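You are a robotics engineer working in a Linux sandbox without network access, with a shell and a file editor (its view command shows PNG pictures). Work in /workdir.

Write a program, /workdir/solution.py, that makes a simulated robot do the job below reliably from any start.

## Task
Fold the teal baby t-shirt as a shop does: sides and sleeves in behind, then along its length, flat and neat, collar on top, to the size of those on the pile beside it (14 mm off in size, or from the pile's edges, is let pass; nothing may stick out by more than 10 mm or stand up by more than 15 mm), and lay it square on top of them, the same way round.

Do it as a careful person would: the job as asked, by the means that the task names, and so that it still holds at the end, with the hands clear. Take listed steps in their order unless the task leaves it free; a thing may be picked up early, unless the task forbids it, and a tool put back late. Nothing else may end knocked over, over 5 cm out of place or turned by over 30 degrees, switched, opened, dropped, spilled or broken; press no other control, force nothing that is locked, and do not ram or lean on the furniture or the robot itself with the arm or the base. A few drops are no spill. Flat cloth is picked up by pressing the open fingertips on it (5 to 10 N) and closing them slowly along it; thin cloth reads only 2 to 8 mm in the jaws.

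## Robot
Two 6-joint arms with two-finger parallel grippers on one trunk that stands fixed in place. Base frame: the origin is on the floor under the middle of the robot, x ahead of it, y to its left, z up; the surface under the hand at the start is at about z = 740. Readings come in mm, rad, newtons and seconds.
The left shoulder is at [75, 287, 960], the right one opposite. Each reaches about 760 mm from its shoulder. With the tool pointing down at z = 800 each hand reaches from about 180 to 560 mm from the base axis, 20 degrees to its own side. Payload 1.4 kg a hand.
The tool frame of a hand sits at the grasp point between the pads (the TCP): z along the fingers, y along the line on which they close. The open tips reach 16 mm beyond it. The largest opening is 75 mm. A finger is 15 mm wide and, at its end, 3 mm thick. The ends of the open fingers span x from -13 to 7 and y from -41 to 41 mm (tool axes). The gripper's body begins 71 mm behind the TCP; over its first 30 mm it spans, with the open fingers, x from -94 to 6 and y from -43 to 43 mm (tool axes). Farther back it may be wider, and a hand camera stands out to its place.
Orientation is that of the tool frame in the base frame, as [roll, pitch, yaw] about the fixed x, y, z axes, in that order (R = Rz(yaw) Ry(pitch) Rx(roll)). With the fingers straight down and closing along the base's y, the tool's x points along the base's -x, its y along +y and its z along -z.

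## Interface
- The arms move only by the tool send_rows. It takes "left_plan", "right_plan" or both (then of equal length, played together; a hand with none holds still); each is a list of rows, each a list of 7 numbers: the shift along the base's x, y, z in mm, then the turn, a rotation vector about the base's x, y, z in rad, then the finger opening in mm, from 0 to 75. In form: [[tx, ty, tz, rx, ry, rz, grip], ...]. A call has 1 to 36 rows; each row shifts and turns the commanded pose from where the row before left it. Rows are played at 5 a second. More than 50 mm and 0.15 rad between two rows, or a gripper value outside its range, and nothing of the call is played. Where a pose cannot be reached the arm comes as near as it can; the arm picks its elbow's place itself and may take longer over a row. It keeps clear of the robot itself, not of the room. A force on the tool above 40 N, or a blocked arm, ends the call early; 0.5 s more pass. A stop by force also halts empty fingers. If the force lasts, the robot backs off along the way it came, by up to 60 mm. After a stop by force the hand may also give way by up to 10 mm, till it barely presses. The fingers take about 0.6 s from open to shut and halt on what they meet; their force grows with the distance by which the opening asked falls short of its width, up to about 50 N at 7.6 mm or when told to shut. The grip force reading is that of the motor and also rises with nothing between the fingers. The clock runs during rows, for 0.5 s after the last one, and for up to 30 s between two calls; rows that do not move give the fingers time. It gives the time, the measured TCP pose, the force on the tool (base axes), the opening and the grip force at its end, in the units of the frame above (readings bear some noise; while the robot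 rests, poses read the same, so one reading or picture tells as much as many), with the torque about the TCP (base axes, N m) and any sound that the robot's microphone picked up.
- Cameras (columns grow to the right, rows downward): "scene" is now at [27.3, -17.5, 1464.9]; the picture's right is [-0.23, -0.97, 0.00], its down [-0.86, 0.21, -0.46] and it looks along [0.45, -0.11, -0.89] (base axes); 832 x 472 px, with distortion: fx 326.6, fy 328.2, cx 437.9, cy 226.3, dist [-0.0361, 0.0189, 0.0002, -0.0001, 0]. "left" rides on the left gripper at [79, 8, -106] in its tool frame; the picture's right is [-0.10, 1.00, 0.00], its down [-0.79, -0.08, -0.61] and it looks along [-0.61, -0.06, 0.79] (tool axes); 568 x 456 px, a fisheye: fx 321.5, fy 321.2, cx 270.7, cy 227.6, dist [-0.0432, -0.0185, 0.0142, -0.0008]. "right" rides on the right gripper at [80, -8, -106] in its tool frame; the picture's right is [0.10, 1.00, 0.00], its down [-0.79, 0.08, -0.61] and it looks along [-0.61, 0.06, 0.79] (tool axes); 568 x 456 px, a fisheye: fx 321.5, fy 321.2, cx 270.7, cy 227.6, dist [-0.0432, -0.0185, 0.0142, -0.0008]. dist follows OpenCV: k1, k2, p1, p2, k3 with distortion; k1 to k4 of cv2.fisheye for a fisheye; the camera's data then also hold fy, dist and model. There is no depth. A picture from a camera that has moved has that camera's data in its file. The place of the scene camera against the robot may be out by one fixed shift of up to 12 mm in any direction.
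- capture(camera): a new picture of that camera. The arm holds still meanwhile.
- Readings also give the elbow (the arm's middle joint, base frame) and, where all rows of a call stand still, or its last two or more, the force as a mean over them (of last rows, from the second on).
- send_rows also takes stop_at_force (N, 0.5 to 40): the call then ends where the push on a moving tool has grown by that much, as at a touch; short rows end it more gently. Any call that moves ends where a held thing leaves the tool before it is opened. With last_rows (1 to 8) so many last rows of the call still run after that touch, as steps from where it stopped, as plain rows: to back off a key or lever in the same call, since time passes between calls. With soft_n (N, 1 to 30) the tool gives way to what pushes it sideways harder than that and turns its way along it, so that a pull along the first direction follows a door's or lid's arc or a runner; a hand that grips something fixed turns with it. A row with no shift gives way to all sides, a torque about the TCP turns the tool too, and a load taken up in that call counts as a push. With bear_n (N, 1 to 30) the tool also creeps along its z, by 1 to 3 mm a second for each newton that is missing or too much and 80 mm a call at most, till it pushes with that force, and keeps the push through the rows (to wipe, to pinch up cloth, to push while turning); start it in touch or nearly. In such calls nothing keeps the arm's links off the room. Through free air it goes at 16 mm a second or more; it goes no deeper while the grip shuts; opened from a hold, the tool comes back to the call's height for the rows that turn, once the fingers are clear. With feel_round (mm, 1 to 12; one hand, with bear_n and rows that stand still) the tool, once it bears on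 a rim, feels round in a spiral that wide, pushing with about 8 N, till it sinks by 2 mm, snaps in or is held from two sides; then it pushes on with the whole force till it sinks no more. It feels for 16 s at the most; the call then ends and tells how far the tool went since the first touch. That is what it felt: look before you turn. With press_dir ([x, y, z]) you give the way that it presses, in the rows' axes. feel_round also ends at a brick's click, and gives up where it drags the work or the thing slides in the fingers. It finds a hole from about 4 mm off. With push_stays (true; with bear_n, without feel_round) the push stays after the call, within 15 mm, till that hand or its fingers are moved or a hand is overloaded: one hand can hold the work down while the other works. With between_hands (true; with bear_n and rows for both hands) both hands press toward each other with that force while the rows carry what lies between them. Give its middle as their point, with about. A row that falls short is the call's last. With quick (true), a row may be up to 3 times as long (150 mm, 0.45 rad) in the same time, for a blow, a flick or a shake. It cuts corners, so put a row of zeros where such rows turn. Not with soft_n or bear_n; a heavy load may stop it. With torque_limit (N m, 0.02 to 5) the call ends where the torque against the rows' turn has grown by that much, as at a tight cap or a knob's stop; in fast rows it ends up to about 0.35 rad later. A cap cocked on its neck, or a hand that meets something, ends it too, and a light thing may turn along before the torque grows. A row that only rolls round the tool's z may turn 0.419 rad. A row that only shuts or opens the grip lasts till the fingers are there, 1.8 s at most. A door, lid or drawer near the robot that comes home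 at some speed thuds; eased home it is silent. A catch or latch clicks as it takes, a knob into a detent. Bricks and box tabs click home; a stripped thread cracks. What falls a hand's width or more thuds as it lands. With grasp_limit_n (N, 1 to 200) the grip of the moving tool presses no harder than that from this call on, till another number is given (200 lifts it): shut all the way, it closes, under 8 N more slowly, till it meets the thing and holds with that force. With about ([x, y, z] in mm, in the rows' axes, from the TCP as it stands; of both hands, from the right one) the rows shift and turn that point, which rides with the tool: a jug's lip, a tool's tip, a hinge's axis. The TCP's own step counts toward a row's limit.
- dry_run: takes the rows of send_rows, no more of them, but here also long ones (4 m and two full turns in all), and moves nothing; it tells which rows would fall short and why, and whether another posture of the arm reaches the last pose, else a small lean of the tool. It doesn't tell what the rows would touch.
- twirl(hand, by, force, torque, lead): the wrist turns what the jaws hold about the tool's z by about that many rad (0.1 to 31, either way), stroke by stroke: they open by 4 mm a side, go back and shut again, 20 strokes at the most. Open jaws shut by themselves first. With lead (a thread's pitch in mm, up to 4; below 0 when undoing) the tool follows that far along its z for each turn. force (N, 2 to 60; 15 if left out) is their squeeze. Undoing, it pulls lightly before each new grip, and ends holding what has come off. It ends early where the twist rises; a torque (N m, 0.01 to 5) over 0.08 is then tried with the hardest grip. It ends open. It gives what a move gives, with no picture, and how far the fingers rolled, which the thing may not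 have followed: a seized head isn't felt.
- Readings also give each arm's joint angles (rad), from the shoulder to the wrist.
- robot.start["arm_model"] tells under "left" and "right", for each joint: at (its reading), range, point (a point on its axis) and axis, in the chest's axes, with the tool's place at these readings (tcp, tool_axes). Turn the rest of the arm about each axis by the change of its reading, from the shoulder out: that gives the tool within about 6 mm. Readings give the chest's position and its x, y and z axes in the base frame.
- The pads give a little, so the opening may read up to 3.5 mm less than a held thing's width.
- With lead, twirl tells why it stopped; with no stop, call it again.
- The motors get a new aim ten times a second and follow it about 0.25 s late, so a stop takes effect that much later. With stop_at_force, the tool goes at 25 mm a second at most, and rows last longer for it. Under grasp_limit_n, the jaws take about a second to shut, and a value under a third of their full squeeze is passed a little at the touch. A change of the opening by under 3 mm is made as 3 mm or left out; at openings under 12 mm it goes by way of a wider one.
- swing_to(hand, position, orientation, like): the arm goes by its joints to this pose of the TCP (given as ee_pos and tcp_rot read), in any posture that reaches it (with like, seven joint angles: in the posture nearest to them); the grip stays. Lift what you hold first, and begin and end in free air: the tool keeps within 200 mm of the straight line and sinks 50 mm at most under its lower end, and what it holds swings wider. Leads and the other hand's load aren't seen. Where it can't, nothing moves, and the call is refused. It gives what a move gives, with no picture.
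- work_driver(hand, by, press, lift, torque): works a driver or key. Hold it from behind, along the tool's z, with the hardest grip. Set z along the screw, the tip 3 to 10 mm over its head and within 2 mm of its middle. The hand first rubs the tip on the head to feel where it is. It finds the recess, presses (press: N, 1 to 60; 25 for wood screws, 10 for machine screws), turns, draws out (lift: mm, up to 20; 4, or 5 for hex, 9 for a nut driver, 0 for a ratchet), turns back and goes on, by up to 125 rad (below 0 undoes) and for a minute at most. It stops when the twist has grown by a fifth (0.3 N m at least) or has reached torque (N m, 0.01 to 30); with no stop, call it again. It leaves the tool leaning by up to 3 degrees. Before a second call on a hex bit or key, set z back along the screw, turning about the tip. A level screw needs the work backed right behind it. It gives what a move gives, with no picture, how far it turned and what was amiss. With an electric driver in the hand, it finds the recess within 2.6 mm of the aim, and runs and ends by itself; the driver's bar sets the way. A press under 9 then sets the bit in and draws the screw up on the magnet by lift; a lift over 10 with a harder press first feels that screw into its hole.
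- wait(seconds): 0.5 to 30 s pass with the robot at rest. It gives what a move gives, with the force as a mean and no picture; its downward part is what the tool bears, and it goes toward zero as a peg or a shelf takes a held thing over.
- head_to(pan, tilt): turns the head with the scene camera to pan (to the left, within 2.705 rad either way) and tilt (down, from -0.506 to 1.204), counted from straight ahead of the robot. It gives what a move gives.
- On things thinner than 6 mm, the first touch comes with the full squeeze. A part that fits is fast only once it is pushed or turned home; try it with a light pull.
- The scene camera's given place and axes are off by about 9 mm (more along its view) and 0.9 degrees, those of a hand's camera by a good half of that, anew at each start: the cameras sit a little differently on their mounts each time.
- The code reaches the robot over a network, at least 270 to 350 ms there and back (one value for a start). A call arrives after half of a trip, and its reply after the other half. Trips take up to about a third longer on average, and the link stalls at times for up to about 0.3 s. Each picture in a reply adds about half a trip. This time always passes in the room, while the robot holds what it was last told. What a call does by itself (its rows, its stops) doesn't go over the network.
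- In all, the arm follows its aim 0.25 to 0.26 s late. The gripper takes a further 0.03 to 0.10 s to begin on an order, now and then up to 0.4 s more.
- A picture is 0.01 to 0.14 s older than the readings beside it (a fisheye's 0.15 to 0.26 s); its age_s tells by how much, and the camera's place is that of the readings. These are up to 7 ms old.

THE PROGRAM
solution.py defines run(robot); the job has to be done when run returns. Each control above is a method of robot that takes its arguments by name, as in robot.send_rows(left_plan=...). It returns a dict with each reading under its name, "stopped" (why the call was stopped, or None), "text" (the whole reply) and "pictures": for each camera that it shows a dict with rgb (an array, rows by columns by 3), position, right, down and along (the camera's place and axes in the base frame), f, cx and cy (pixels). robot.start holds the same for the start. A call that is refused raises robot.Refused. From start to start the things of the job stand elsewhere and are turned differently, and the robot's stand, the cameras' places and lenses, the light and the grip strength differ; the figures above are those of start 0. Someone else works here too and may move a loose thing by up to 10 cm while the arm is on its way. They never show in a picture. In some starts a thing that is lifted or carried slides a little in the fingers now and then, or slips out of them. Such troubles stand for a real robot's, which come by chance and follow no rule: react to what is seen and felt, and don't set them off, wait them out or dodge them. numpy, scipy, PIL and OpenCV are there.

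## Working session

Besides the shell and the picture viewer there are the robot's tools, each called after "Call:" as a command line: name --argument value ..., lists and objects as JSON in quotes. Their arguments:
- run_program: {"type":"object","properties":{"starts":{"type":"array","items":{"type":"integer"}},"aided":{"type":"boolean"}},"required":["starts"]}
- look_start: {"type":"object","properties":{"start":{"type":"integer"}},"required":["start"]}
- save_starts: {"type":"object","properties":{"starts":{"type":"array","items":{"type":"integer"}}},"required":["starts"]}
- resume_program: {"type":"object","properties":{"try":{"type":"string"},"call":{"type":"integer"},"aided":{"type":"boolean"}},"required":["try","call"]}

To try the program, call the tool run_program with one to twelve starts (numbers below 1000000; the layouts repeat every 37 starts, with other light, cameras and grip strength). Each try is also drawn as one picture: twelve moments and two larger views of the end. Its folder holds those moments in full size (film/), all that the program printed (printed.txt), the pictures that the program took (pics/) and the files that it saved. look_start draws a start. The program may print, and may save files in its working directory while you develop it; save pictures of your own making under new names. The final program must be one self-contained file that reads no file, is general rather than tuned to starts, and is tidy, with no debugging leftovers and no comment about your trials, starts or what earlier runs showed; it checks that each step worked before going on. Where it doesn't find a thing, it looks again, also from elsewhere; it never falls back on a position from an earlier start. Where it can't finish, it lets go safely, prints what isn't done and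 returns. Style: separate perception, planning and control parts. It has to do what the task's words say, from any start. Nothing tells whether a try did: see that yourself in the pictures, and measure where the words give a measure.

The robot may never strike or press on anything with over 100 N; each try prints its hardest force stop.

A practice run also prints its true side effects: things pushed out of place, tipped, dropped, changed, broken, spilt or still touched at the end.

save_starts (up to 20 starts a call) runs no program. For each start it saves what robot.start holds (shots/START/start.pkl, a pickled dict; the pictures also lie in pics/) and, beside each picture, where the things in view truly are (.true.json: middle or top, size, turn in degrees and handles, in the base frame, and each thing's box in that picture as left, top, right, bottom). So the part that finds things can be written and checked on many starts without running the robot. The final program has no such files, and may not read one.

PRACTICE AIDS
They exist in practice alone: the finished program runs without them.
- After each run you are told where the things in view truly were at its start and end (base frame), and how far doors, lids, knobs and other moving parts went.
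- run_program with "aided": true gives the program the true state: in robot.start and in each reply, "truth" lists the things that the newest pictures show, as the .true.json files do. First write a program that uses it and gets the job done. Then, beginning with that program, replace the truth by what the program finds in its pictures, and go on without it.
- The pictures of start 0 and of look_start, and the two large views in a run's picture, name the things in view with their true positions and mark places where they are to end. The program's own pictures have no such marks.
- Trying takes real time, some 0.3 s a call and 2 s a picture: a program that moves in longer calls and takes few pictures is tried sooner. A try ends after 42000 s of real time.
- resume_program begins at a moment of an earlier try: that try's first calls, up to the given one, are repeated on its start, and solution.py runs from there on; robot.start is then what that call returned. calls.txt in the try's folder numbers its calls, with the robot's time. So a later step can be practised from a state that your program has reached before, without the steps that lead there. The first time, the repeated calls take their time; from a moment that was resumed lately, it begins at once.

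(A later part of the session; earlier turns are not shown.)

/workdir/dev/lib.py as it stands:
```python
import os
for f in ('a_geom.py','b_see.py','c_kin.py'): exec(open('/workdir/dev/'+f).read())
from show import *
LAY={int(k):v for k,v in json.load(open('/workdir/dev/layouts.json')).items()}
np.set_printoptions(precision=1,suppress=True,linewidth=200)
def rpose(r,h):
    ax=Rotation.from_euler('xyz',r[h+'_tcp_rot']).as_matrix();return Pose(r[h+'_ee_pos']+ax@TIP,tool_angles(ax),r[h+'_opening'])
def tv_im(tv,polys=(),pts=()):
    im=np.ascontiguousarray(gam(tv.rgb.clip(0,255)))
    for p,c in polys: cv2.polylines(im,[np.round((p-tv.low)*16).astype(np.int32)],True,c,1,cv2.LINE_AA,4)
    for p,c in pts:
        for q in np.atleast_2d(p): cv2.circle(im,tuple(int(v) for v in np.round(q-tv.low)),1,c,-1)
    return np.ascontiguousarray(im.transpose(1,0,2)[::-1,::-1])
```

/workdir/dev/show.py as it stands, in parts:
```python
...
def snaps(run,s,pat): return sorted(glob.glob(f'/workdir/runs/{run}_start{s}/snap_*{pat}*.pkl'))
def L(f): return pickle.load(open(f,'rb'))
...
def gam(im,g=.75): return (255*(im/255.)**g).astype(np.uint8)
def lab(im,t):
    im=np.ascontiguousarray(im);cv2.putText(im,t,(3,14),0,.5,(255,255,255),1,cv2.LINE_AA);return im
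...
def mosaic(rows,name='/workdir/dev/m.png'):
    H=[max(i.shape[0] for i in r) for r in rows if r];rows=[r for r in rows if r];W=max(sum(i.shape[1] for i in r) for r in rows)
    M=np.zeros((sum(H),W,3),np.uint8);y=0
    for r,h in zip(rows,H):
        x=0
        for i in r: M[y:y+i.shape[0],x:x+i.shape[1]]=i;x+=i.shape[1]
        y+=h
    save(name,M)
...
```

Call:
run_program --starts '[5,6,8,9,11,14,16,24,30,35]' --aided true

```text
start 5: the program ran to its end; ended at 115 s after 61 calls; force stops 0; side effects: none; picture: runs/028_start5/film.png
truly, at the start (base frame, mm): teal baby t-shirt middle [533.0, 102.0, 742.0], its own corners (two of the hem, then the upper outer ends) [[343.0, -22.0, 742.0], [359.0, 246.0, 745.0], [632.0, 305.0, 743.0], [608.0, -112.0, 743.0]], the middle of its top edge [693.0, 92.0, 742.0], 100% lying open; larder left door middle [448.0, -375.0, 998.0], turned to 0.0 degrees (shut 0.0, open 98.0); folded yellow baby t-shirt middle [511.0, 472.0, 770.0], turned -78.0 degrees; folded white baby t-shirt middle [508.0, 480.0, 750.0], turned -80.0 degrees
truly, at the end (base frame, mm): teal baby t-shirt middle [533.0, 102.0, 742.0], its own corners (two of the hem, then the upper outer ends) [[343.0, -22.0, 742.0], [359.0, 246.0, 745.0], [632.0, 305.0, 743.0], [608.0, -112.0, 743.0]], the middle of its top edge [693.0, 92.0, 742.0], 100% lying open; larder left door middle [448.0, -375.0, 998.0], turned to 0.0 degrees (shut 0.0, open 98.0); folded yellow baby t-shirt middle [511.0, 472.0, 770.0], turned -78.0 degrees; folded white baby t-shirt middle [508.0, 480.0, 750.0], turned -80.0 degrees
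truly, parts that move: larder left door turns from 0 (shut) to 98 (open) degrees: 0 at the start, 0 to 0 on the way, 0 at the end

start 6: the program ran to its end; ended at 79 s after 33 calls; force stops 0; side effects: none; picture: runs/028_start6/film.png
truly, at the start (base frame, mm): teal baby t-shirt middle [424.0, 41.0, 742.0], its own corners (two of the hem, then the upper outer ends) [[240.0, -92.0, 742.0], [243.0, 178.0, 745.0], [514.0, 249.0, 743.0], [509.0, -169.0, 743.0]], the middle of its top edge [584.0, 39.0, 742.0], 100% lying open; folded yellow baby t-shirt middle [418.0, 396.0, 770.0], turned -58.0 degrees; folded white baby t-shirt middle [412.0, 398.0, 750.0], turned -60.0 degrees; larder left door middle [348.0, -425.0, 998.0], turned to 0.0 degrees (shut 0.0, open 98.0)
truly, at the end (base frame, mm): teal baby t-shirt middle [424.0, 41.0, 742.0], its own corners (two of the hem, then the upper outer ends) [[240.0, -92.0, 742.0], [243.0, 178.0, 745.0], [514.0, 249.0, 743.0], [509.0, -169.0, 743.0]], the middle of its top edge [584.0, 39.0, 742.0], 100% lying open; larder left door middle [348.0, -425.0, 998.0], turned to 0.0 degrees (shut 0.0, open 98.0); folded yellow baby t-shirt middle [418.0, 396.0, 770.0], turned -58.0 degrees; folded white baby t-shirt middle [412.0, 398.0, 750.0], turned -60.0 degrees
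truly, parts that move: larder left door turns from 0 (shut) to 98 (open) degrees: 0 at the start, 0 to 0 on the way, 0 at the end

start 8: the program ran to its end; ended at 119 s after 61 calls; force stops 0; side effects: none; picture: runs/028_start8/film.png
truly, at the start (base frame, mm): teal baby t-shirt middle [411.0, 52.0, 742.0], its own corners (two of the hem, then the upper outer ends) [[229.0, -84.0, 742.0], [228.0, 185.0, 745.0], [497.0, 261.0, 743.0], [499.0, -157.0, 743.0]], the middle of its top edge [571.0, 53.0, 742.0], 100% lying open; folded yellow baby t-shirt middle [362.0, 410.0, 770.0], turned -87.0 degrees; folded white baby t-shirt middle [359.0, 414.0, 750.0], turned -90.0 degrees; larder left door middle [348.0, -425.0, 998.0], turned to 0.0 degrees (shut 0.0, open 98.0)
truly, at the end (base frame, mm): teal baby t-shirt middle [411.0, 52.0, 742.0], its own corners (two of the hem, then the upper outer ends) [[229.0, -84.0, 742.0], [228.0, 185.0, 745.0], [497.0, 261.0, 743.0], [499.0, -157.0, 743.0]], the middle of its top edge [571.0, 53.0, 742.0], 100% lying open; folded yellow baby t-shirt middle [362.0, 410.0, 770.0], turned -87.0 degrees; larder left door middle [348.0, -425.0, 998.0], turned to 0.0 degrees (shut 0.0, open 98.0); folded white baby t-shirt middle [359.0, 414.0, 750.0], turned -90.0 degrees
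truly, parts that move: larder left door turns from 0 (shut) to 98 (open) degrees: 0 at the start, 0 to 0 on the way, 0 at the end

start 9: the program ran to its end; ended at 124 s after 61 calls; force stops 0; side effects: none; picture: runs/028_start9/film.png
truly, at the start (base frame, mm): teal baby t-shirt middle [362.0, 3.0, 742.0], its own corners (two of the hem, then the upper outer ends) [[191.0, -146.0, 742.0], [169.0, 122.0, 745.0], [432.0, 219.0, 743.0], [466.0, -198.0, 743.0]], the middle of its top edge [522.0, 17.0, 742.0], 100% lying open; folded yellow baby t-shirt middle [413.0, 352.0, 770.0], turned -62.0 degrees; folded white baby t-shirt middle [407.0, 356.0, 750.0], turned -64.0 degrees; larder left door middle [298.0, -475.0, 998.0], turned to -0.0 degrees (shut 0.0, open 98.0)
truly, at the end (base frame, mm): teal baby t-shirt middle [362.0, 3.0, 742.0], its own corners (two of the hem, then the upper outer ends) [[191.0, -146.0, 742.0], [169.0, 122.0, 745.0], [432.0, 219.0, 743.0], [466.0, -198.0, 743.0]], the middle of its top edge [522.0, 17.0, 742.0], 100% lying open; larder left door middle [298.0, -475.0, 998.0], turned to -0.0 degrees (shut 0.0, open 98.0); folded yellow baby t-shirt middle [413.0, 352.0, 770.0], turned -62.0 degrees; folded white baby t-shirt middle [407.0, 356.0, 750.0], turned -64.0 degrees
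truly, parts that move: larder left door turns from 0 (shut) to 98 (open) degrees: -0 at the start, -0 to -0 on the way, -0 at the end

start 11: the program ran to its end; ended at 114 s after 61 calls; force stops 0; side effects: none; picture: runs/028_start11/film.png
truly, at the start (base frame, mm): teal baby t-shirt middle [364.0, -22.0, 742.0], its own corners (two of the hem, then the upper outer ends) [[175.0, -148.0, 742.0], [188.0, 121.0, 745.0], [461.0, 182.0, 743.0], [441.0, -235.0, 743.0]], the middle of its top edge [524.0, -30.0, 742.0], 100% lying open; folded yellow baby t-shirt middle [304.0, 364.0, 770.0], turned -104.0 degrees; folded white baby t-shirt middle [301.0, 360.0, 750.0], turned -107.0 degrees; larder left door middle [298.0, -475.0, 998.0], turned to 0.0 degrees (shut 0.0, open 98.0)
truly, at the end (base frame, mm): teal baby t-shirt middle [364.0, -22.0, 742.0], its own corners (two of the hem, then the upper outer ends) [[175.0, -148.0, 742.0], [188.0, 121.0, 745.0], [461.0, 182.0, 743.0], [441.0, -235.0, 743.0]], the middle of its top edge [524.0, -30.0, 742.0], 100% lying open; folded yellow baby t-shirt middle [304.0, 364.0, 770.0], turned -104.0 degrees; folded white baby t-shirt middle [301.0, 360.0, 750.0], turned -107.0 degrees; larder left door middle [298.0, -475.0, 998.0], turned to 0.0 degrees (shut 0.0, open 98.0)
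truly, parts that move: larder left door turns from 0 (shut) to 98 (open) degrees: 0 at the start, 0 to 0 on the way, 0 at the end

start 14: the program ran to its end; ended at 113 s after 61 calls; force stops 0; side effects: none; picture: runs/028_start14/film.png
truly, at the start (base frame, mm): teal baby t-shirt middle [460.0, -58.0, 742.0], its own corners (two of the hem, then the upper outer ends) [[295.0, -214.0, 742.0], [263.0, 54.0, 745.0], [521.0, 160.0, 743.0], [572.0, -255.0, 743.0]], the middle of its top edge [619.0, -38.0, 742.0], 100% lying open; folded yellow baby t-shirt middle [468.0, 322.0, 770.0], turned -79.0 degrees; folded white baby t-shirt middle [465.0, 330.0, 750.0], turned -81.0 degrees; larder left door middle [398.0, -525.0, 998.0], turned to 0.0 degrees (shut 0.0, open 98.0)
truly, at the end (base frame, mm): teal baby t-shirt middle [460.0, -58.0, 742.0], its own corners (two of the hem, then the upper outer ends) [[295.0, -214.0, 742.0], [263.0, 54.0, 745.0], [521.0, 160.0, 743.0], [572.0, -255.0, 743.0]], the middle of its top edge [619.0, -38.0, 742.0], 100% lying open; folded yellow baby t-shirt middle [468.0, 322.0, 770.0], turned -79.0 degrees; folded white baby t-shirt middle [465.0, 330.0, 750.0], turned -81.0 degrees; larder left door middle [398.0, -525.0, 998.0], turned to 0.0 degrees (shut 0.0, open 98.0)
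truly, parts that move: larder left door turns from 0 (shut) to 98 (open) degrees: 0 at the start, 0 to 0 on the way, 0 at the end

start 16: the program ran to its end; ended at 119 s after 61 calls; force stops 0; side effects: none; picture: runs/028_start16/film.png
truly, at the start (base frame, mm): teal baby t-shirt middle [465.0, 84.0, 742.0], its own corners (two of the hem, then the upper outer ends) [[291.0, -61.0, 742.0], [275.0, 208.0, 745.0], [540.0, 298.0, 743.0], [565.0, -120.0, 743.0]], the middle of its top edge [625.0, 94.0, 742.0], 100% lying open; larder left door middle [398.0, -375.0, 998.0], turned to 0.0 degrees (shut 0.0, open 98.0); folded yellow baby t-shirt middle [492.0, 455.0, 770.0], turned -109.0 degrees; folded white baby t-shirt middle [489.0, 453.0, 750.0], turned -112.0 degrees
truly, at the end (base frame, mm): teal baby t-shirt middle [465.0, 84.0, 742.0], its own corners (two of the hem, then the upper outer ends) [[291.0, -61.0, 742.0], [275.0, 208.0, 745.0], [540.0, 298.0, 743.0], [565.0, -120.0, 743.0]], the middle of its top edge [625.0, 94.0, 742.0], 100% lying open; larder left door middle [398.0, -375.0, 998.0], turned to 0.0 degrees (shut 0.0, open 98.0); folded yellow baby t-shirt middle [492.0, 455.0, 770.0], turned -109.0 degrees; folded white baby t-shirt middle [489.0, 453.0, 750.0], turned -112.0 degrees
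truly, parts that move: larder left door turns from 0 (shut) to 98 (open) degrees: 0 at the start, 0 to 0 on the way, 0 at the end

start 24: the program ran to its end; ended at 121 s after 61 calls; force stops 0; side effects: none; picture: runs/028_start24/film.png
truly, at the start (base frame, mm): teal baby t-shirt middle [488.0, 102.0, 742.0], its own corners (two of the hem, then the upper outer ends) [[295.0, -18.0, 742.0], [317.0, 250.0, 745.0], [592.0, 303.0, 743.0], [559.0, -114.0, 743.0]], the middle of its top edge [648.0, 89.0, 742.0], 100% lying open; larder left door middle [448.0, -375.0, 998.0], turned to 0.0 degrees (shut 0.0, open 98.0); folded yellow baby t-shirt middle [457.0, 469.0, 770.0], turned -84.0 degrees; folded white baby t-shirt middle [455.0, 475.0, 750.0], turned -86.0 degrees
truly, at the end (base frame, mm): teal baby t-shirt middle [488.0, 102.0, 742.0], its own corners (two of the hem, then the upper outer ends) [[295.0, -18.0, 742.0], [317.0, 250.0, 745.0], [592.0, 303.0, 743.0], [559.0, -114.0, 743.0]], the middle of its top edge [648.0, 89.0, 742.0], 100% lying open; larder left door middle [448.0, -375.0, 998.0], turned to 0.0 degrees (shut 0.0, open 98.0); folded yellow baby t-shirt middle [457.0, 469.0, 770.0], turned -84.0 degrees; folded white baby t-shirt middle [455.0, 475.0, 750.0], turned -86.0 degrees
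truly, parts that move: larder left door turns from 0 (shut) to 98 (open) degrees: 0 at the start, 0 to 0 on the way, 0 at the end

start 30: the program ran to its end; ended at 117 s after 61 calls; force stops 0; side effects: none; picture: runs/028_start30/film.png
truly, at the start (base frame, mm): teal baby t-shirt middle [522.0, 39.0, 742.0], its own corners (two of the hem, then the upper outer ends) [[330.0, -82.0, 742.0], [350.0, 186.0, 745.0], [624.0, 241.0, 743.0], [594.0, -176.0, 743.0]], the middle of its top edge [682.0, 27.0, 742.0], 100% lying open; folded yellow baby t-shirt middle [549.0, 410.0, 770.0], turned -95.0 degrees; larder left door middle [448.0, -425.0, 998.0], turned to 0.0 degrees (shut 0.0, open 98.0); folded white baby t-shirt middle [546.0, 409.0, 750.0], turned -98.0 degrees
truly, at the end (base frame, mm): teal baby t-shirt middle [522.0, 39.0, 742.0], its own corners (two of the hem, then the upper outer ends) [[330.0, -82.0, 742.0], [350.0, 186.0, 745.0], [624.0, 241.0, 743.0], [594.0, -176.0, 743.0]], the middle of its top edge [682.0, 27.0, 742.0], 100% lying open; larder left door middle [448.0, -425.0, 998.0], turned to 0.0 degrees (shut 0.0, open 98.0); folded yellow baby t-shirt middle [549.0, 410.0, 770.0], turned -95.0 degrees; folded white baby t-shirt middle [546.0, 409.0, 750.0], turned -98.0 degrees
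truly, parts that move: larder left door turns from 0 (shut) to 98 (open) degrees: 0 at the start, 0 to 0 on the way, 0 at the end

start 35: the program ran to its end; ended at 118 s after 61 calls; force stops 0; side effects: none; picture: runs/028_start35/film.png
truly, at the start (base frame, mm): teal baby t-shirt middle [361.0, -45.0, 742.0], its own corners (two of the hem, then the upper outer ends) [[175.0, -175.0, 742.0], [182.0, 94.0, 745.0], [454.0, 161.0, 743.0], [442.0, -257.0, 743.0]], the middle of its top edge [521.0, -50.0, 742.0], 100% lying open; folded yellow baby t-shirt middle [311.0, 286.0, 770.0], turned -114.0 degrees; folded white baby t-shirt middle [308.0, 286.0, 750.0], turned -116.0 degrees; larder left door middle [298.0, -525.0, 998.0], turned to 0.0 degrees (shut 0.0, open 98.0)
truly, at the end (base frame, mm): teal baby t-shirt middle [361.0, -45.0, 742.0], its own corners (two of the hem, then the upper outer ends) [[175.0, -175.0, 742.0], [182.0, 94.0, 745.0], [454.0, 161.0, 743.0], [442.0, -257.0, 743.0]], the middle of its top edge [521.0, -50.0, 742.0], 100% lying open; folded yellow baby t-shirt middle [311.0, 286.0, 770.0], turned -114.0 degrees; folded white baby t-shirt middle [308.0, 286.0, 750.0], turned -116.0 degrees; larder left door middle [298.0, -525.0, 998.0], turned to 0.0 degrees (shut 0.0, open 98.0)
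truly, parts that move: larder left door turns from 0 (shut) to 98 (open) degrees: 0 at the start, 0 to 0 on the way, 0 at the end
```

```bash
cd /workdir/dev; ls -d /workdir/runs/028* | wc -l; grep -cE "skip|STOP|REACH" /workdir/runs/028*/log.txt | cut -d_ -f2- | tr '\n' ' '; python3 - <<'E'
from lib import *
F=snaps('028',30,'_c')
ims=[lab(cv2.resize(gam(L(f)['pic']['rgb'][::-1,::-1]),None,fx=.35,fy=.35,interpolation=cv2.INTER_AREA),f.split('_')[-2]+f.split('_')[-1][:1]) for f in F]
mosaic([ims[i:i+7] for i in range(0,len(ims),7)])
E
```

```text
10
start11/log.txt:0 start14/log.txt:0 start16/log.txt:0 start24/log.txt:0 start30/log.txt:0 start35/log.txt:0 start5/log.txt:0 start6/log.txt:14 start8/log.txt:0 start9/log.txt:0 
```

View /workdir/dev/m.png

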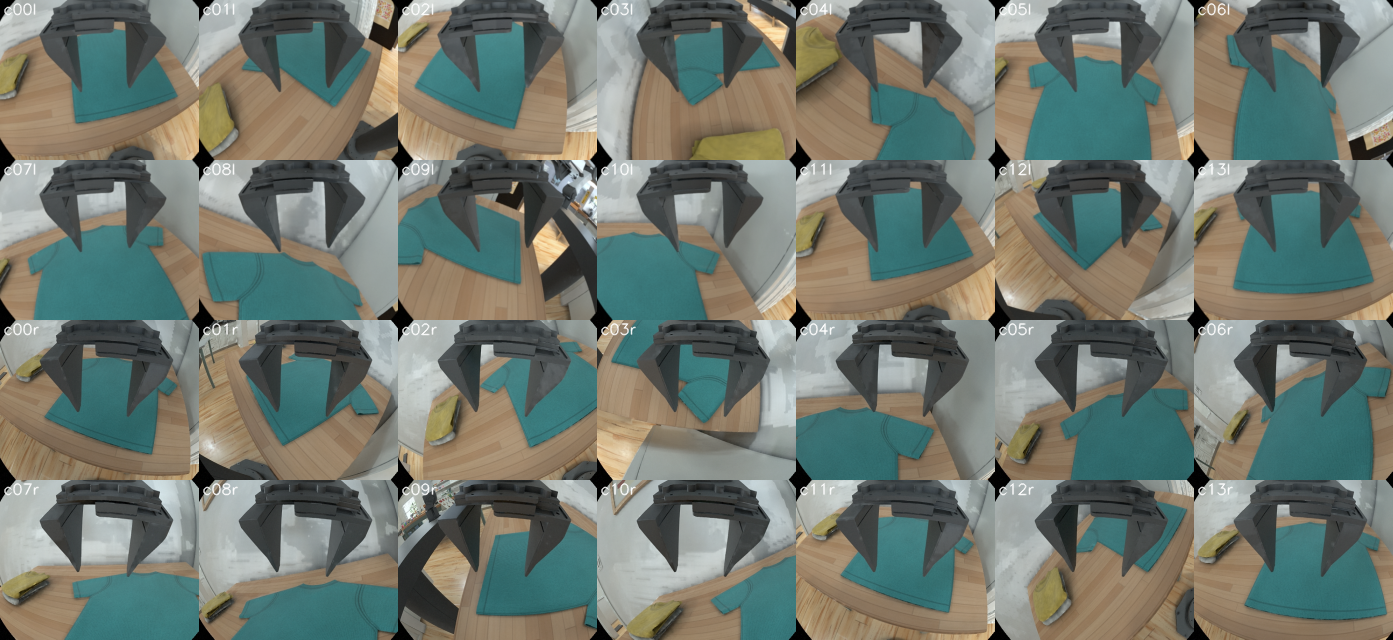

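```bash
cd /workdir; ls; ls dev; wc -l dev/*.py; cat dev/x_cal.py; cat dev/lib.py
```

```text
__pycache__
dev
pics
runs
shots
solution.py
start0
a_geom.py
all.sh
b_see.py
c_kin.py
cam.py
d_plan.py
e_ctl.py
ed.py
fake.py
fit3.py
fit4.py
fitcol.py
fitcol2.py
fres.py
j_job.py
kin.py
layouts.json
lg.sh
lib.py
m.png
mk.sh
old2
old3
old_c_kin12.py
old_d_plan12.py
old_exp11.py
old_exp12.py
old_exp8.py
old_exp9.py
show.py
six.py
summ.py
t.py
t2.py
t3.py
t4.py
t5.py
t6.py
t7.py
v.py
x_cal.py
x_exp.py
x_pin.py
x_probe.py
x_probe2.py
x_res.py
x_turn.py
z_dbg.py
z_lay.py
   121 dev/a_geom.py
   281 dev/b_see.py
   183 dev/c_kin.py
    24 dev/cam.py
   205 dev/d_plan.py
   131 dev/e_ctl.py
     4 dev/ed.py
   101 dev/fake.py
    54 dev/fit3.py
    35 dev/fit4.py
    45 dev/fitcol.py
    55 dev/fitcol2.py
     8 dev/fres.py
   321 dev/j_job.py
    30 dev/kin.py
    13 dev/lib.py
   168 dev/old_c_kin12.py
    62 dev/old_d_plan12.py
   359 dev/old_exp11.py
   359 dev/old_exp12.py
   302 dev/old_exp8.py
   348 dev/old_exp9.py
    30 dev/show.py
    46 dev/six.py
    13 dev/summ.py
    13 dev/t.py
    13 dev/t2.py
    17 dev/t3.py
    18 dev/t4.py
    11 dev/t5.py
     8 dev/t6.py
    14 dev/t7.py
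     9 dev/v.py
    23 dev/x_cal.py
   359 dev/x_exp.py
   394 dev/x_pin.py
    38 dev/x_probe.py
    52 dev/x_probe2.py
    19 dev/x_res.py
    43 dev/x_turn.py
    52 dev/z_dbg.py
     3 dev/z_lay.py
  4384 total


def run(robot):
    job = Job(robot); arms = job.arms
    try:
        arms.park(); DBG.tag = 'start'
        K, edges = job.eyes.survey(); arms.room = Room(edges[0] - 25, edges[1] + 15)
        u0 = max(0, 255 - K.origin[0])
        for hand in HANDS:
            k = SIDE[hand]
            for n, (u, v, z, yaw, lean, tilt) in enumerate([
                    (u0, 60, 110, -10, -5, 0), (u0 + 30, 170, 90, -45, 0, 0), (u0 + 30, -110, 90, 20, -10, 0), (220, 230, 100, -90, 0, 0),
                    (210, 160, 90, 10, -20, 0), (130, 0, 120, 0, -20, 0), (130, 70, 80, 0, 0, -45), (130, -40, 90, 0, -5, 25),
                    (240, 60, 90, -30, -10, -30), (u0 + 60, 130, 90, -90, 0, -35), (150, -130, 100, -10, 5, 0), (u0, 60, 110, -10, -5, 0),
                    (u0 + 10, -170, 100, 45, 0, 0), (u0 + 40, 0, 70, 0, 0, 0)]):
                p = Pose(at_height(K.world([u, k * v]), z), [k * yaw * DEG, lean * DEG, k * tilt * DEG], 60)
                path = arms.plan({hand: Move(arms.aim[hand], p, free_goal=(.3, .3, .3), roam=45)})
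                if arms.room.least_spare({hand: path[hand][1:]}) < -3: DBG.p('skip', hand, n); continue
                if arms.play({hand: path[hand][1:] + path[hand][-1:] * 2}): DBG.look(job, 'c%02d' % n, hand)
            arms.park([hand])
    except Exception as e:
        import traceback
        DBG.p(traceback.format_exc()); print('failed', repr(e))
import os
for f in ('a_geom.py','b_see.py','c_kin.py'): exec(open('/workdir/dev/'+f).read())
from show import *
LAY={int(k):v for k,v in json.load(open('/workdir/dev/layouts.json')).items()}
np.set_printoptions(precision=1,suppress=True,linewidth=200)
def rpose(r,h):
    ax=Rotation.from_euler('xyz',r[h+'_tcp_rot']).as_matrix();return Pose(r[h+'_ee_pos']+ax@TIP,tool_angles(ax),r[h+'_opening'])
def tv_im(tv,polys=(),pts=()):
    im=np.ascontiguousarray(gam(tv.rgb.clip(0,255)))
    for p,c in polys: cv2.polylines(im,[np.round((p-tv.low)*16).astype(np.int32)],True,c,1,cv2.LINE_AA,4)
    for p,c in pts:
        for q in np.atleast_2d(p): cv2.circle(im,tuple(int(v) for v in np.round(q-tv.low)),1,c,-1)
    return np.ascontiguousarray(im.transpose(1,0,2)[::-1,::-1])
```

```bash
cd /workdir/dev; cat a_geom.py b_see.py
```

```text
"""Folds a baby t-shirt as a shop does and lays it on the pile beside it.

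The shirt lies face down with its collar away from the robot. Both hands fold in one side, then the other, and then
bring the collar over to the hem, so that it is on top. Two fingertips turn this packet the way the pile lies; both
hands take it by its sides and lay it on the pile, and one pats it flat. Lengths are in mm, angles in rad.
"""
import time  # DEV
from collections import namedtuple

import cv2
import numpy as np
from scipy.ndimage import gaussian_filter1d, map_coordinates, minimum_filter1d
from scipy.optimize import least_squares
from scipy.spatial.transform import Rotation

# ---------------------------------------------------------------------------------------------------- geometry

HANDS = ("left", "right")
SIDE = {"left": 1.0, "right": -1.0}
UP = np.array([0.0, 0.0, 1.0])
TABLE_Z = 740.0
PILE_TOP = 40.0
TIP = np.array([2.0, 0.0, 16.0])
DEG = np.pi / 180
FINGERS_DOWN = np.diag([-1.0, 1.0, -1.0])


class Trouble(Exception):
    """The job cannot go on."""


class Again(Trouble):
    """A step did not work, but may be begun anew."""


def other(hand):
    return "right" if hand == "left" else "left"


def unit(v):
    return np.asarray(v, float) / np.maximum(np.linalg.norm(v, axis=-1, keepdims=True), 1e-9)


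def dot(a, b):
    return (a * b).sum(-1, keepdims=True)


def level(xy):
    return np.array([xy[0], xy[1], 0.0])


def heading(angle):
    return np.array([np.cos(angle), np.sin(angle)])


def wrapped(angle):
    return (angle + np.pi) % (2 * np.pi) - np.pi


def closing_line(angles):
    return heading(angles[0] + np.pi / 2)


def at_height(xy, height):
    return np.array([xy[0], xy[1], TABLE_Z + height])


def tool_axes(angles):
    """angles: yaw, lean, tilt. Fingers down, leant forward about the closing line, tilted left, then turned."""
    turns = np.asarray(angles, float)[..., [1, 2, 0]] * [-1, 1, 1]
    return Rotation.from_euler("yxz", turns).as_matrix() @ FINGERS_DOWN


def tool_angles(axes):
    return Rotation.from_matrix(axes @ FINGERS_DOWN).as_euler("yxz")[[2, 0, 1]] * [1, -1, 1]


def turn_between(a, b):
    return Rotation.from_matrix(b @ a.T).as_rotvec()


class Frame:
    """A place and heading on the table: u runs toward the collar, v to the left."""

    def __init__(self, origin, angle):
        self.origin, self.angle = np.array(origin[:2], float), float(angle)
        self.u, self.v = heading(angle), heading(angle + np.pi / 2)

    def turned(self, uv):
        uv = np.asarray(uv, float)
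        return uv[..., :1] * self.u + uv[..., 1:2] * self.v

    def world(self, uv):
        return self.origin + self.turned(uv)

    def local(self, xy):
        d = np.asarray(xy, float)[..., :2] - self.origin
        return np.stack([d @ self.u, d @ self.v], -1)


class Pose:
    """The point between the fingertips, the tool's angles and the opening."""

    def __init__(self, tip, angles, grip):
        self.tip, self.angles, self.grip = np.array(tip, float), np.array(angles, float), float(grip)
        self.axes = tool_axes(self.angles)

    @property
    def tcp(self):
        return self.tip - self.axes @ TIP

    def moved(self, shift=(0, 0, 0), grip=None):
        return Pose(self.tip + shift, self.angles, self.grip if grip is None else grip)

    def corrected(self, centre, shift, turn):
        """The tip goes round the centre and is then shifted; the hand keeps its angles."""
        return Pose([*Frame(centre + shift, turn).world(self.tip[:2] - centre), self.tip[2]], self.angles, self.grip)

    def toward(self, goal, share):
        return Pose(*(a + share * (b - a) for a, b in
                      ((self.tip, goal.tip), (self.angles, goal.angles), (self.grip, goal.grip))))


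# -------------------------------------------------------------------------------------------------- perception

def mirrored(half):
    half = np.array(half, float)
    return np.vstack([half, half[::-1] * [1, -1]])


SHIRT = mirrored([(0, 134.5), (203, 134.5), (193, 173), (266, 210), (322, 118), (346, 54), (354, 45), (345, 22)])
STRIP = mirrored([(0, 80), (336, 81.5), (346, 54), (354, 45), (345, 22)])
FOLDED = mirrored([(-86, 0), (-82, 62), (-60, 70), (-15, 78), (55, 81), (72, 74), (78, 52), (86, 44), (79, 25)])
PILE_SIZE = np.array([178.0, 163.0])
TABLE_AREA = (100, -420), (880, 650)
HEAD_POSES = (0.2, 1.05), (0.55, 1.0), (-0.2, 1.0)


class View:
    """A picture and the camera that took it."""

    def __init__(self, picture):
        self.rgb = cv2.GaussianBlur(picture["rgb"].astype(np.float32), (0, 0), 0.6)
        self.place = np.array(picture["position"], float)
        self.axes = np.array([picture[name] for name in ("right", "down", "along")], float)
        self.lens = picture

    def pixels(self, points):
        x, y, z = np.moveaxis((np.asarray(points, float) - self.place) @ self.axes.T, -1, 0)
        k = self.lens["dist"]
        if self.lens["model"] == "fisheye":
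            radius = np.maximum(np.hypot(x, y), 1e-9)
            angle = np.arctan2(radius, z)
            scale = angle * np.polyval([k[3], k[2], k[1], k[0], 1], angle ** 2) / radius
            u, v = x * scale, y * scale
        else:
            a, b = x / np.maximum(z, 1.0), y / np.maximum(z, 1.0)
            square = a * a + b * b
            scale = np.polyval([k[4], k[1], k[0], 1], square)
            u = a * scale + 2 * k[2] * a * b + k[3] * (square + 2 * a * a)
            v = b * scale + 2 * k[3] * a * b + k[2] * (square + 2 * b * b)
        return np.stack([self.lens["cx"] + self.lens["f"] * u, self.lens["cy"] + self.lens["fy"] * v], -1)

    def fingertip_offset(self, pose):
        """A hand camera sits a little off its stated place: the fingertips in its picture tell how far, or None."""
        def seen(points):
            return self.pixels(pose.tcp + np.array(points, float) @ pose.axes.T)

        stencil = np.zeros(self.rgb.shape[:2], np.float32)
        for margin, weight in ((3.0, -1.0), (0.0, 1.0)):
            for side in (1, -1):
                wedge = [(6, -margin, 11 + 2 * margin), (6, 2.5 + margin, 11 + 2 * margin),
                         (6, 10 + margin, -11), (-2, -margin, -8)]
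                corners = seen([(x, side * (pose.grip / 2 + y), z) for x, y, z in wedge])
                cv2.fillPoly(stencil, [np.round(corners * 16).astype(np.int32)], weight, shift=4)
        left, top, wide, tall = cv2.boundingRect((stencil != 0).astype(np.uint8))
        slack = 26
        window = self.rgb[top - slack:top + tall + slack, left - slack:left + wide + slack]
        plain = ~is_teal(window)
        dark = plain & (window[..., 0] < np.percentile(window[..., 0][plain], [10, 90]).mean())
        score = cv2.matchTemplate(dark.astype(np.float32), stencil[top:top + tall, left:left + wide], cv2.TM_CCORR)
        _, best, _, shift = cv2.minMaxLoc(cv2.GaussianBlur(score, (0, 0), 1.0))
        if best < 0.45 * (stencil > 0).sum():
            return None
        return (slack - np.array(shift)) * np.linalg.norm(pose.tip - self.place) / self.lens["f"]


def tealness(rgb):
    return (rgb[..., 1] - rgb[..., 0]) / (rgb[..., 1] + rgb[..., 0] + 8)


def warmth(rgb):
    return (rgb[..., 0] - rgb[..., 2]) / (rgb[..., 0] + rgb[..., 2] + 8)


def is_teal(rgb):
    return (tealness(rgb) > 0.1) & (warmth(rgb) < -0.05)


def is_yellow(rgb):
    green = (2 * rgb[..., 1] - rgb[..., 0] - rgb[..., 2]) / (rgb.sum(-1) + 12)
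    return (green > 0.055) & (warmth(rgb) > 0.2)


class Patch:
    """A coloured thing seen from above: the outline of its largest piece, and the points and outward normals of
    all its rim that is its own and not that of an arm in front of it."""

    def __init__(self, outline, points, normals):
        self.outline, self.points, self.normals = outline, points, normals
        self.centre = centroid(outline)

    def rim(self, keep=slice(None)):
        return self.points[keep], self.normals[keep]

    def box(self, angle):
        """The frame of the smallest box around it, headed as near to this angle as may be."""
        middle, _, degrees = cv2.minAreaRect(self.outline.astype(np.float32))
        return Frame(middle, angle + wrapped(4 * (degrees * DEG - angle)) / 4)

    def crease(self, frame, side):
        """How far one side's edge lies from the shirt's middle, near the hem and near the shoulder (nan if hidden)."""
        u, v = (frame.local(self.points) * [1, SIDE[side]]).T
        on_edge = (SIDE[side] * self.normals @ frame.v > 0.9) & (v > 40)
        stretches = [v[on_edge & (low < u) & (u < high)] for low, high in ((8, 100), (235, 325))]
        return np.array([np.median(found) if len(found) > 10 else np.nan for found in stretches])


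def outward(outline):
    return unit(np.roll(outline, -4, 0) - np.roll(outline, 4, 0))[:, ::-1] * [-1, 1]


def centroid(polygon):
    moments = cv2.moments(polygon.astype(np.float32))
    return np.array([moments["m10"], moments["m01"]]) / moments["m00"]


class TopView:
    """The level plane at one height, redrawn from a view at a pixel a millimetre."""

    def __init__(self, view, low, high, height):
        self.low = np.round(low)
        x, y = np.meshgrid(np.arange(self.low[0], high[0]), np.arange(self.low[1], high[1]))
        where = view.pixels(np.dstack([x, y, np.full_like(x, TABLE_Z + height)])).astype(np.float32)
        self.rgb = cv2.remap(view.rgb, where, None, cv2.INTER_LINEAR)

    def colour(self, points):
        where = (np.asarray(points) - self.low).astype(np.float32)
        return cv2.remap(self.rgb, where.reshape(1, -1, 2), None, cv2.INTER_LINEAR).reshape(where.shape[:-1] + (3,))

    def patch(self, is_colour):
        mask = cv2.morphologyEx(is_colour(self.rgb).astype(np.uint8), cv2.MORPH_OPEN, np.ones((3, 3), np.uint8))
        contours = cv2.findContours(mask, cv2.RETR_EXTERNAL, cv2.CHAIN_APPROX_NONE)[0]
        pieces = []
        for contour in sorted(contours, key=cv2.contourArea, reverse=True):
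            if cv2.contourArea(contour) > (300 if pieces else 1500):
                points = gaussian_filter1d(contour[:, 0] + self.low, 1.5, axis=0, mode="wrap")
                normals = outward(points)
                pieces.append((points + 0.5 * normals, normals))
        if not pieces:
            return None
        points, normals = map(np.vstack, zip(*pieces))
        beyond = self.colour(points + 5.5 * normals)
        wood = ((warmth(beyond) > max(0.55 * np.percentile(warmth(beyond), 80), 0.08))
                & (beyond[:, 0] > 0.5 * np.percentile(beyond[:, 0], 80)))
        own = minimum_filter1d(wood, 7, mode="wrap")
        return Patch(pieces[0][0], points[own], normals[own])


Fit = namedtuple("Fit", "frame share scale")


def match(shape, rim, guess, reach, turn, scale=0.0):
    """The frame in which a polygon best fits a rim, near a guess, and the share of the rim that then fits."""
    if len(rim[0]) < 30:
        return Fit(guess, 0.0, 1.0)
    pad = 80
    low = np.floor(shape.min(0)) - pad
    inside = np.zeros((np.ptp(shape, axis=0) + 2 * pad).astype(int)[::-1], np.uint8)
    cv2.fillPoly(inside, [np.round((shape - low) * 16).astype(np.int32)], 1, shift=4)
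    depth = cv2.distanceTransform(1 - inside, cv2.DIST_L2, 5) - cv2.distanceTransform(inside, cv2.DIST_L2, 5)
    depth = cv2.GaussianBlur(depth.astype(float), (0, 0), 1.0)
    every = max(len(rim[0]) // 120, 1)
    points, normals = rim[0][::every], rim[1][::every]
    probes = guess.local(np.vstack([points + 3 * normals, points - 3 * normals]))
    wanted, pivot = np.repeat([3.0, -3.0], len(points)), probes.mean(0)

    def misfit(x, order):
        x = np.atleast_2d(x)[:, None]
        d = (probes - pivot) * (1 + x[..., 3:4])
        cos, sin = np.cos(x[..., 2]), np.sin(x[..., 2])
        u, v = np.moveaxis(pivot - low + x[..., :2], -1, 0) + np.array([cos * d[..., 0] - sin * d[..., 1],
                                                                        sin * d[..., 0] + cos * d[..., 1]])
        return map_coordinates(depth, [v, u], order=order, mode="nearest") - wanted

    steps = np.arange(-(reach // 5), reach // 5 + 1) * 5.0
    turns = np.arange(-(turn // 0.07), turn // 0.07 + 1) * 0.07
    tries = np.stack(np.meshgrid(steps, steps, turns, [0.0]), -1).reshape(-1, 4)
    doubt = np.array([reach, reach, turn, max(scale, 1e-5)]) / 4
    costs = np.minimum(misfit(tries, 0) ** 2, 64).mean(1) + 0.1 * ((tries / doubt) ** 2).sum(1)
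    x = least_squares(lambda x: np.append(misfit(x, 1)[0], x / doubt), tries[np.argmin(costs)],
                      bounds=(-5 * doubt, 5 * doubt), loss="soft_l1", f_scale=2.0, x_scale=doubt, max_nfev=25).x
    frame = Frame((0, 0), guess.angle - x[2])
    frame.origin = guess.world(pivot) - frame.world(pivot + x[:2])
    return Fit(frame, float((abs(misfit(x, 1)) < 4).mean()), 1 + x[3])


def table_edges(top, middle):
    """The table's far and right edges: where the wood's colour ends, beyond the things that lie on it."""
    wood = np.where(is_teal(top.rgb) | is_yellow(top.rgb), np.nan, warmth(top.rgb))
    column, row = np.round(middle - top.low).astype(int)

    def drop(lines):
        profile = np.ma.median(np.ma.masked_invalid(lines), axis=0).filled(np.nanmedian(lines))
        return int(np.argmin(gaussian_filter1d(profile, 4, order=1)))

    far = column + drop(wood[max(row - 150, 0):row + 300:6, column:])
    right = row - drop(wood[row::-1, max(far - 260, 0):far - 20:6].T)
    return top.low[0] + far, top.low[1] + right


class Eyes:
    """Takes the pictures and keeps what has been learnt about where the cameras really sit."""

    def __init__(self, robot):
        self.robot = robot
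        self.shift = np.zeros(3)
        self.offsets = {hand: [] for hand in HANDS}
        robot.head_to(pan=HEAD_POSES[0][0], tilt=HEAD_POSES[0][1])

    def capture(self, camera):
        return View(DBG.snap(self.robot, camera)["pictures"][camera])  # DEV
        return View(self.robot.capture(camera=camera)["pictures"][camera])

    def find(self, is_colour, height, name):
        """The scene picture and the patch of this colour in it; the head turns elsewhere if it isn't there."""
        for attempt in range(len(HEAD_POSES) + 1):
            if attempt:
                pan, tilt = HEAD_POSES[attempt % len(HEAD_POSES)]
                self.robot.head_to(pan=pan, tilt=tilt)
            view = self.capture("scene")
            view.place += self.shift
            patch = TopView(view, *TABLE_AREA, height).patch(is_colour)
            if patch:
                return view, patch
        raise Trouble(f"the {name} is not to be seen")

    def shirt(self, height):
        return self.find(is_teal, height, "teal shirt")[1]

    def packet(self, support, angle):
        """The folded shirt's frame and outline. It is thick, most of all at its fold: where its rim faces the camera,
        that is seen near its foot, elsewhere near its top."""
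        view, patch = self.find(is_teal, support + 8, "teal shirt")
        rays = (patch.outline - view.place[:2]) / (view.place[2] - TABLE_Z - support)
        rise = np.interp(patch.box(angle).local(patch.outline)[:, :1], (-80, 80), (18, 4))
        patch.outline = patch.outline - rays * rise * (dot(outward(patch.outline), rays) > 0)
        frame = patch.box(angle)
        return frame, frame.local(patch.outline)

    def pile_outline(self):
        return self.find(is_yellow, PILE_TOP - 8, "pile")[1].outline

    def pile(self):
        outline = self.pile_outline()
        return match(FOLDED, (outline, outward(outline)), Frame(centroid(outline), 0), 10, 0.8).frame

    def survey(self):
        """The flat shirt's frame and the table's edges. The shirt's known size gives the scene camera's height."""
        view, patch = self.find(is_teal, 3, "teal shirt")
        rough = match(SHIRT, patch.rim(), Frame(patch.centre - centroid(SHIRT), 0), 30, 0.6, 0.2)
        rise = (rough.scale - 1) * (view.place[2] - TABLE_Z) * UP
        self.shift += rise
        view.place += rise
        top = TopView(view, *TABLE_AREA, 3)
        patch = top.patch(is_teal)
        fit = place_shape(SHIRT, patch, rough.frame.angle)
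        if fit.share < 0.7:
            raise Trouble("the shirt does not lie flat and open")
        return fit.frame, np.array(table_edges(top, patch.centre))

    def hand_view(self, hand, pose):
        view = self.capture(hand)
        offset = view.fingertip_offset(pose)
        if offset is not None:
            self.offsets[hand].append(offset)
        if self.offsets[hand]:
            view.place += np.median(self.offsets[hand], 0) @ view.axes[:2]
        return view


def place_shape(shape, patch, angle):
    """Fits a shape to a patch that is seen whole, wherever it lies."""
    return match(shape, patch.rim(), Frame(patch.centre - Frame((0, 0), angle).world(centroid(shape)), angle), 25, 0.3)


def seen_from_hand(view, tip, height, shape, guess):
    """Fits a shape to the teal rim near the fingertips."""
    patch = TopView(view, tip[:2] - 140, tip[:2] + 140, height).patch(is_teal)
    if not patch:
        return Fit(guess, 0.0, 1.0)
    return match(shape, patch.rim(np.linalg.norm(patch.points - tip[:2], axis=1) < 115), guess, 45, 0.1, 0.03)
```

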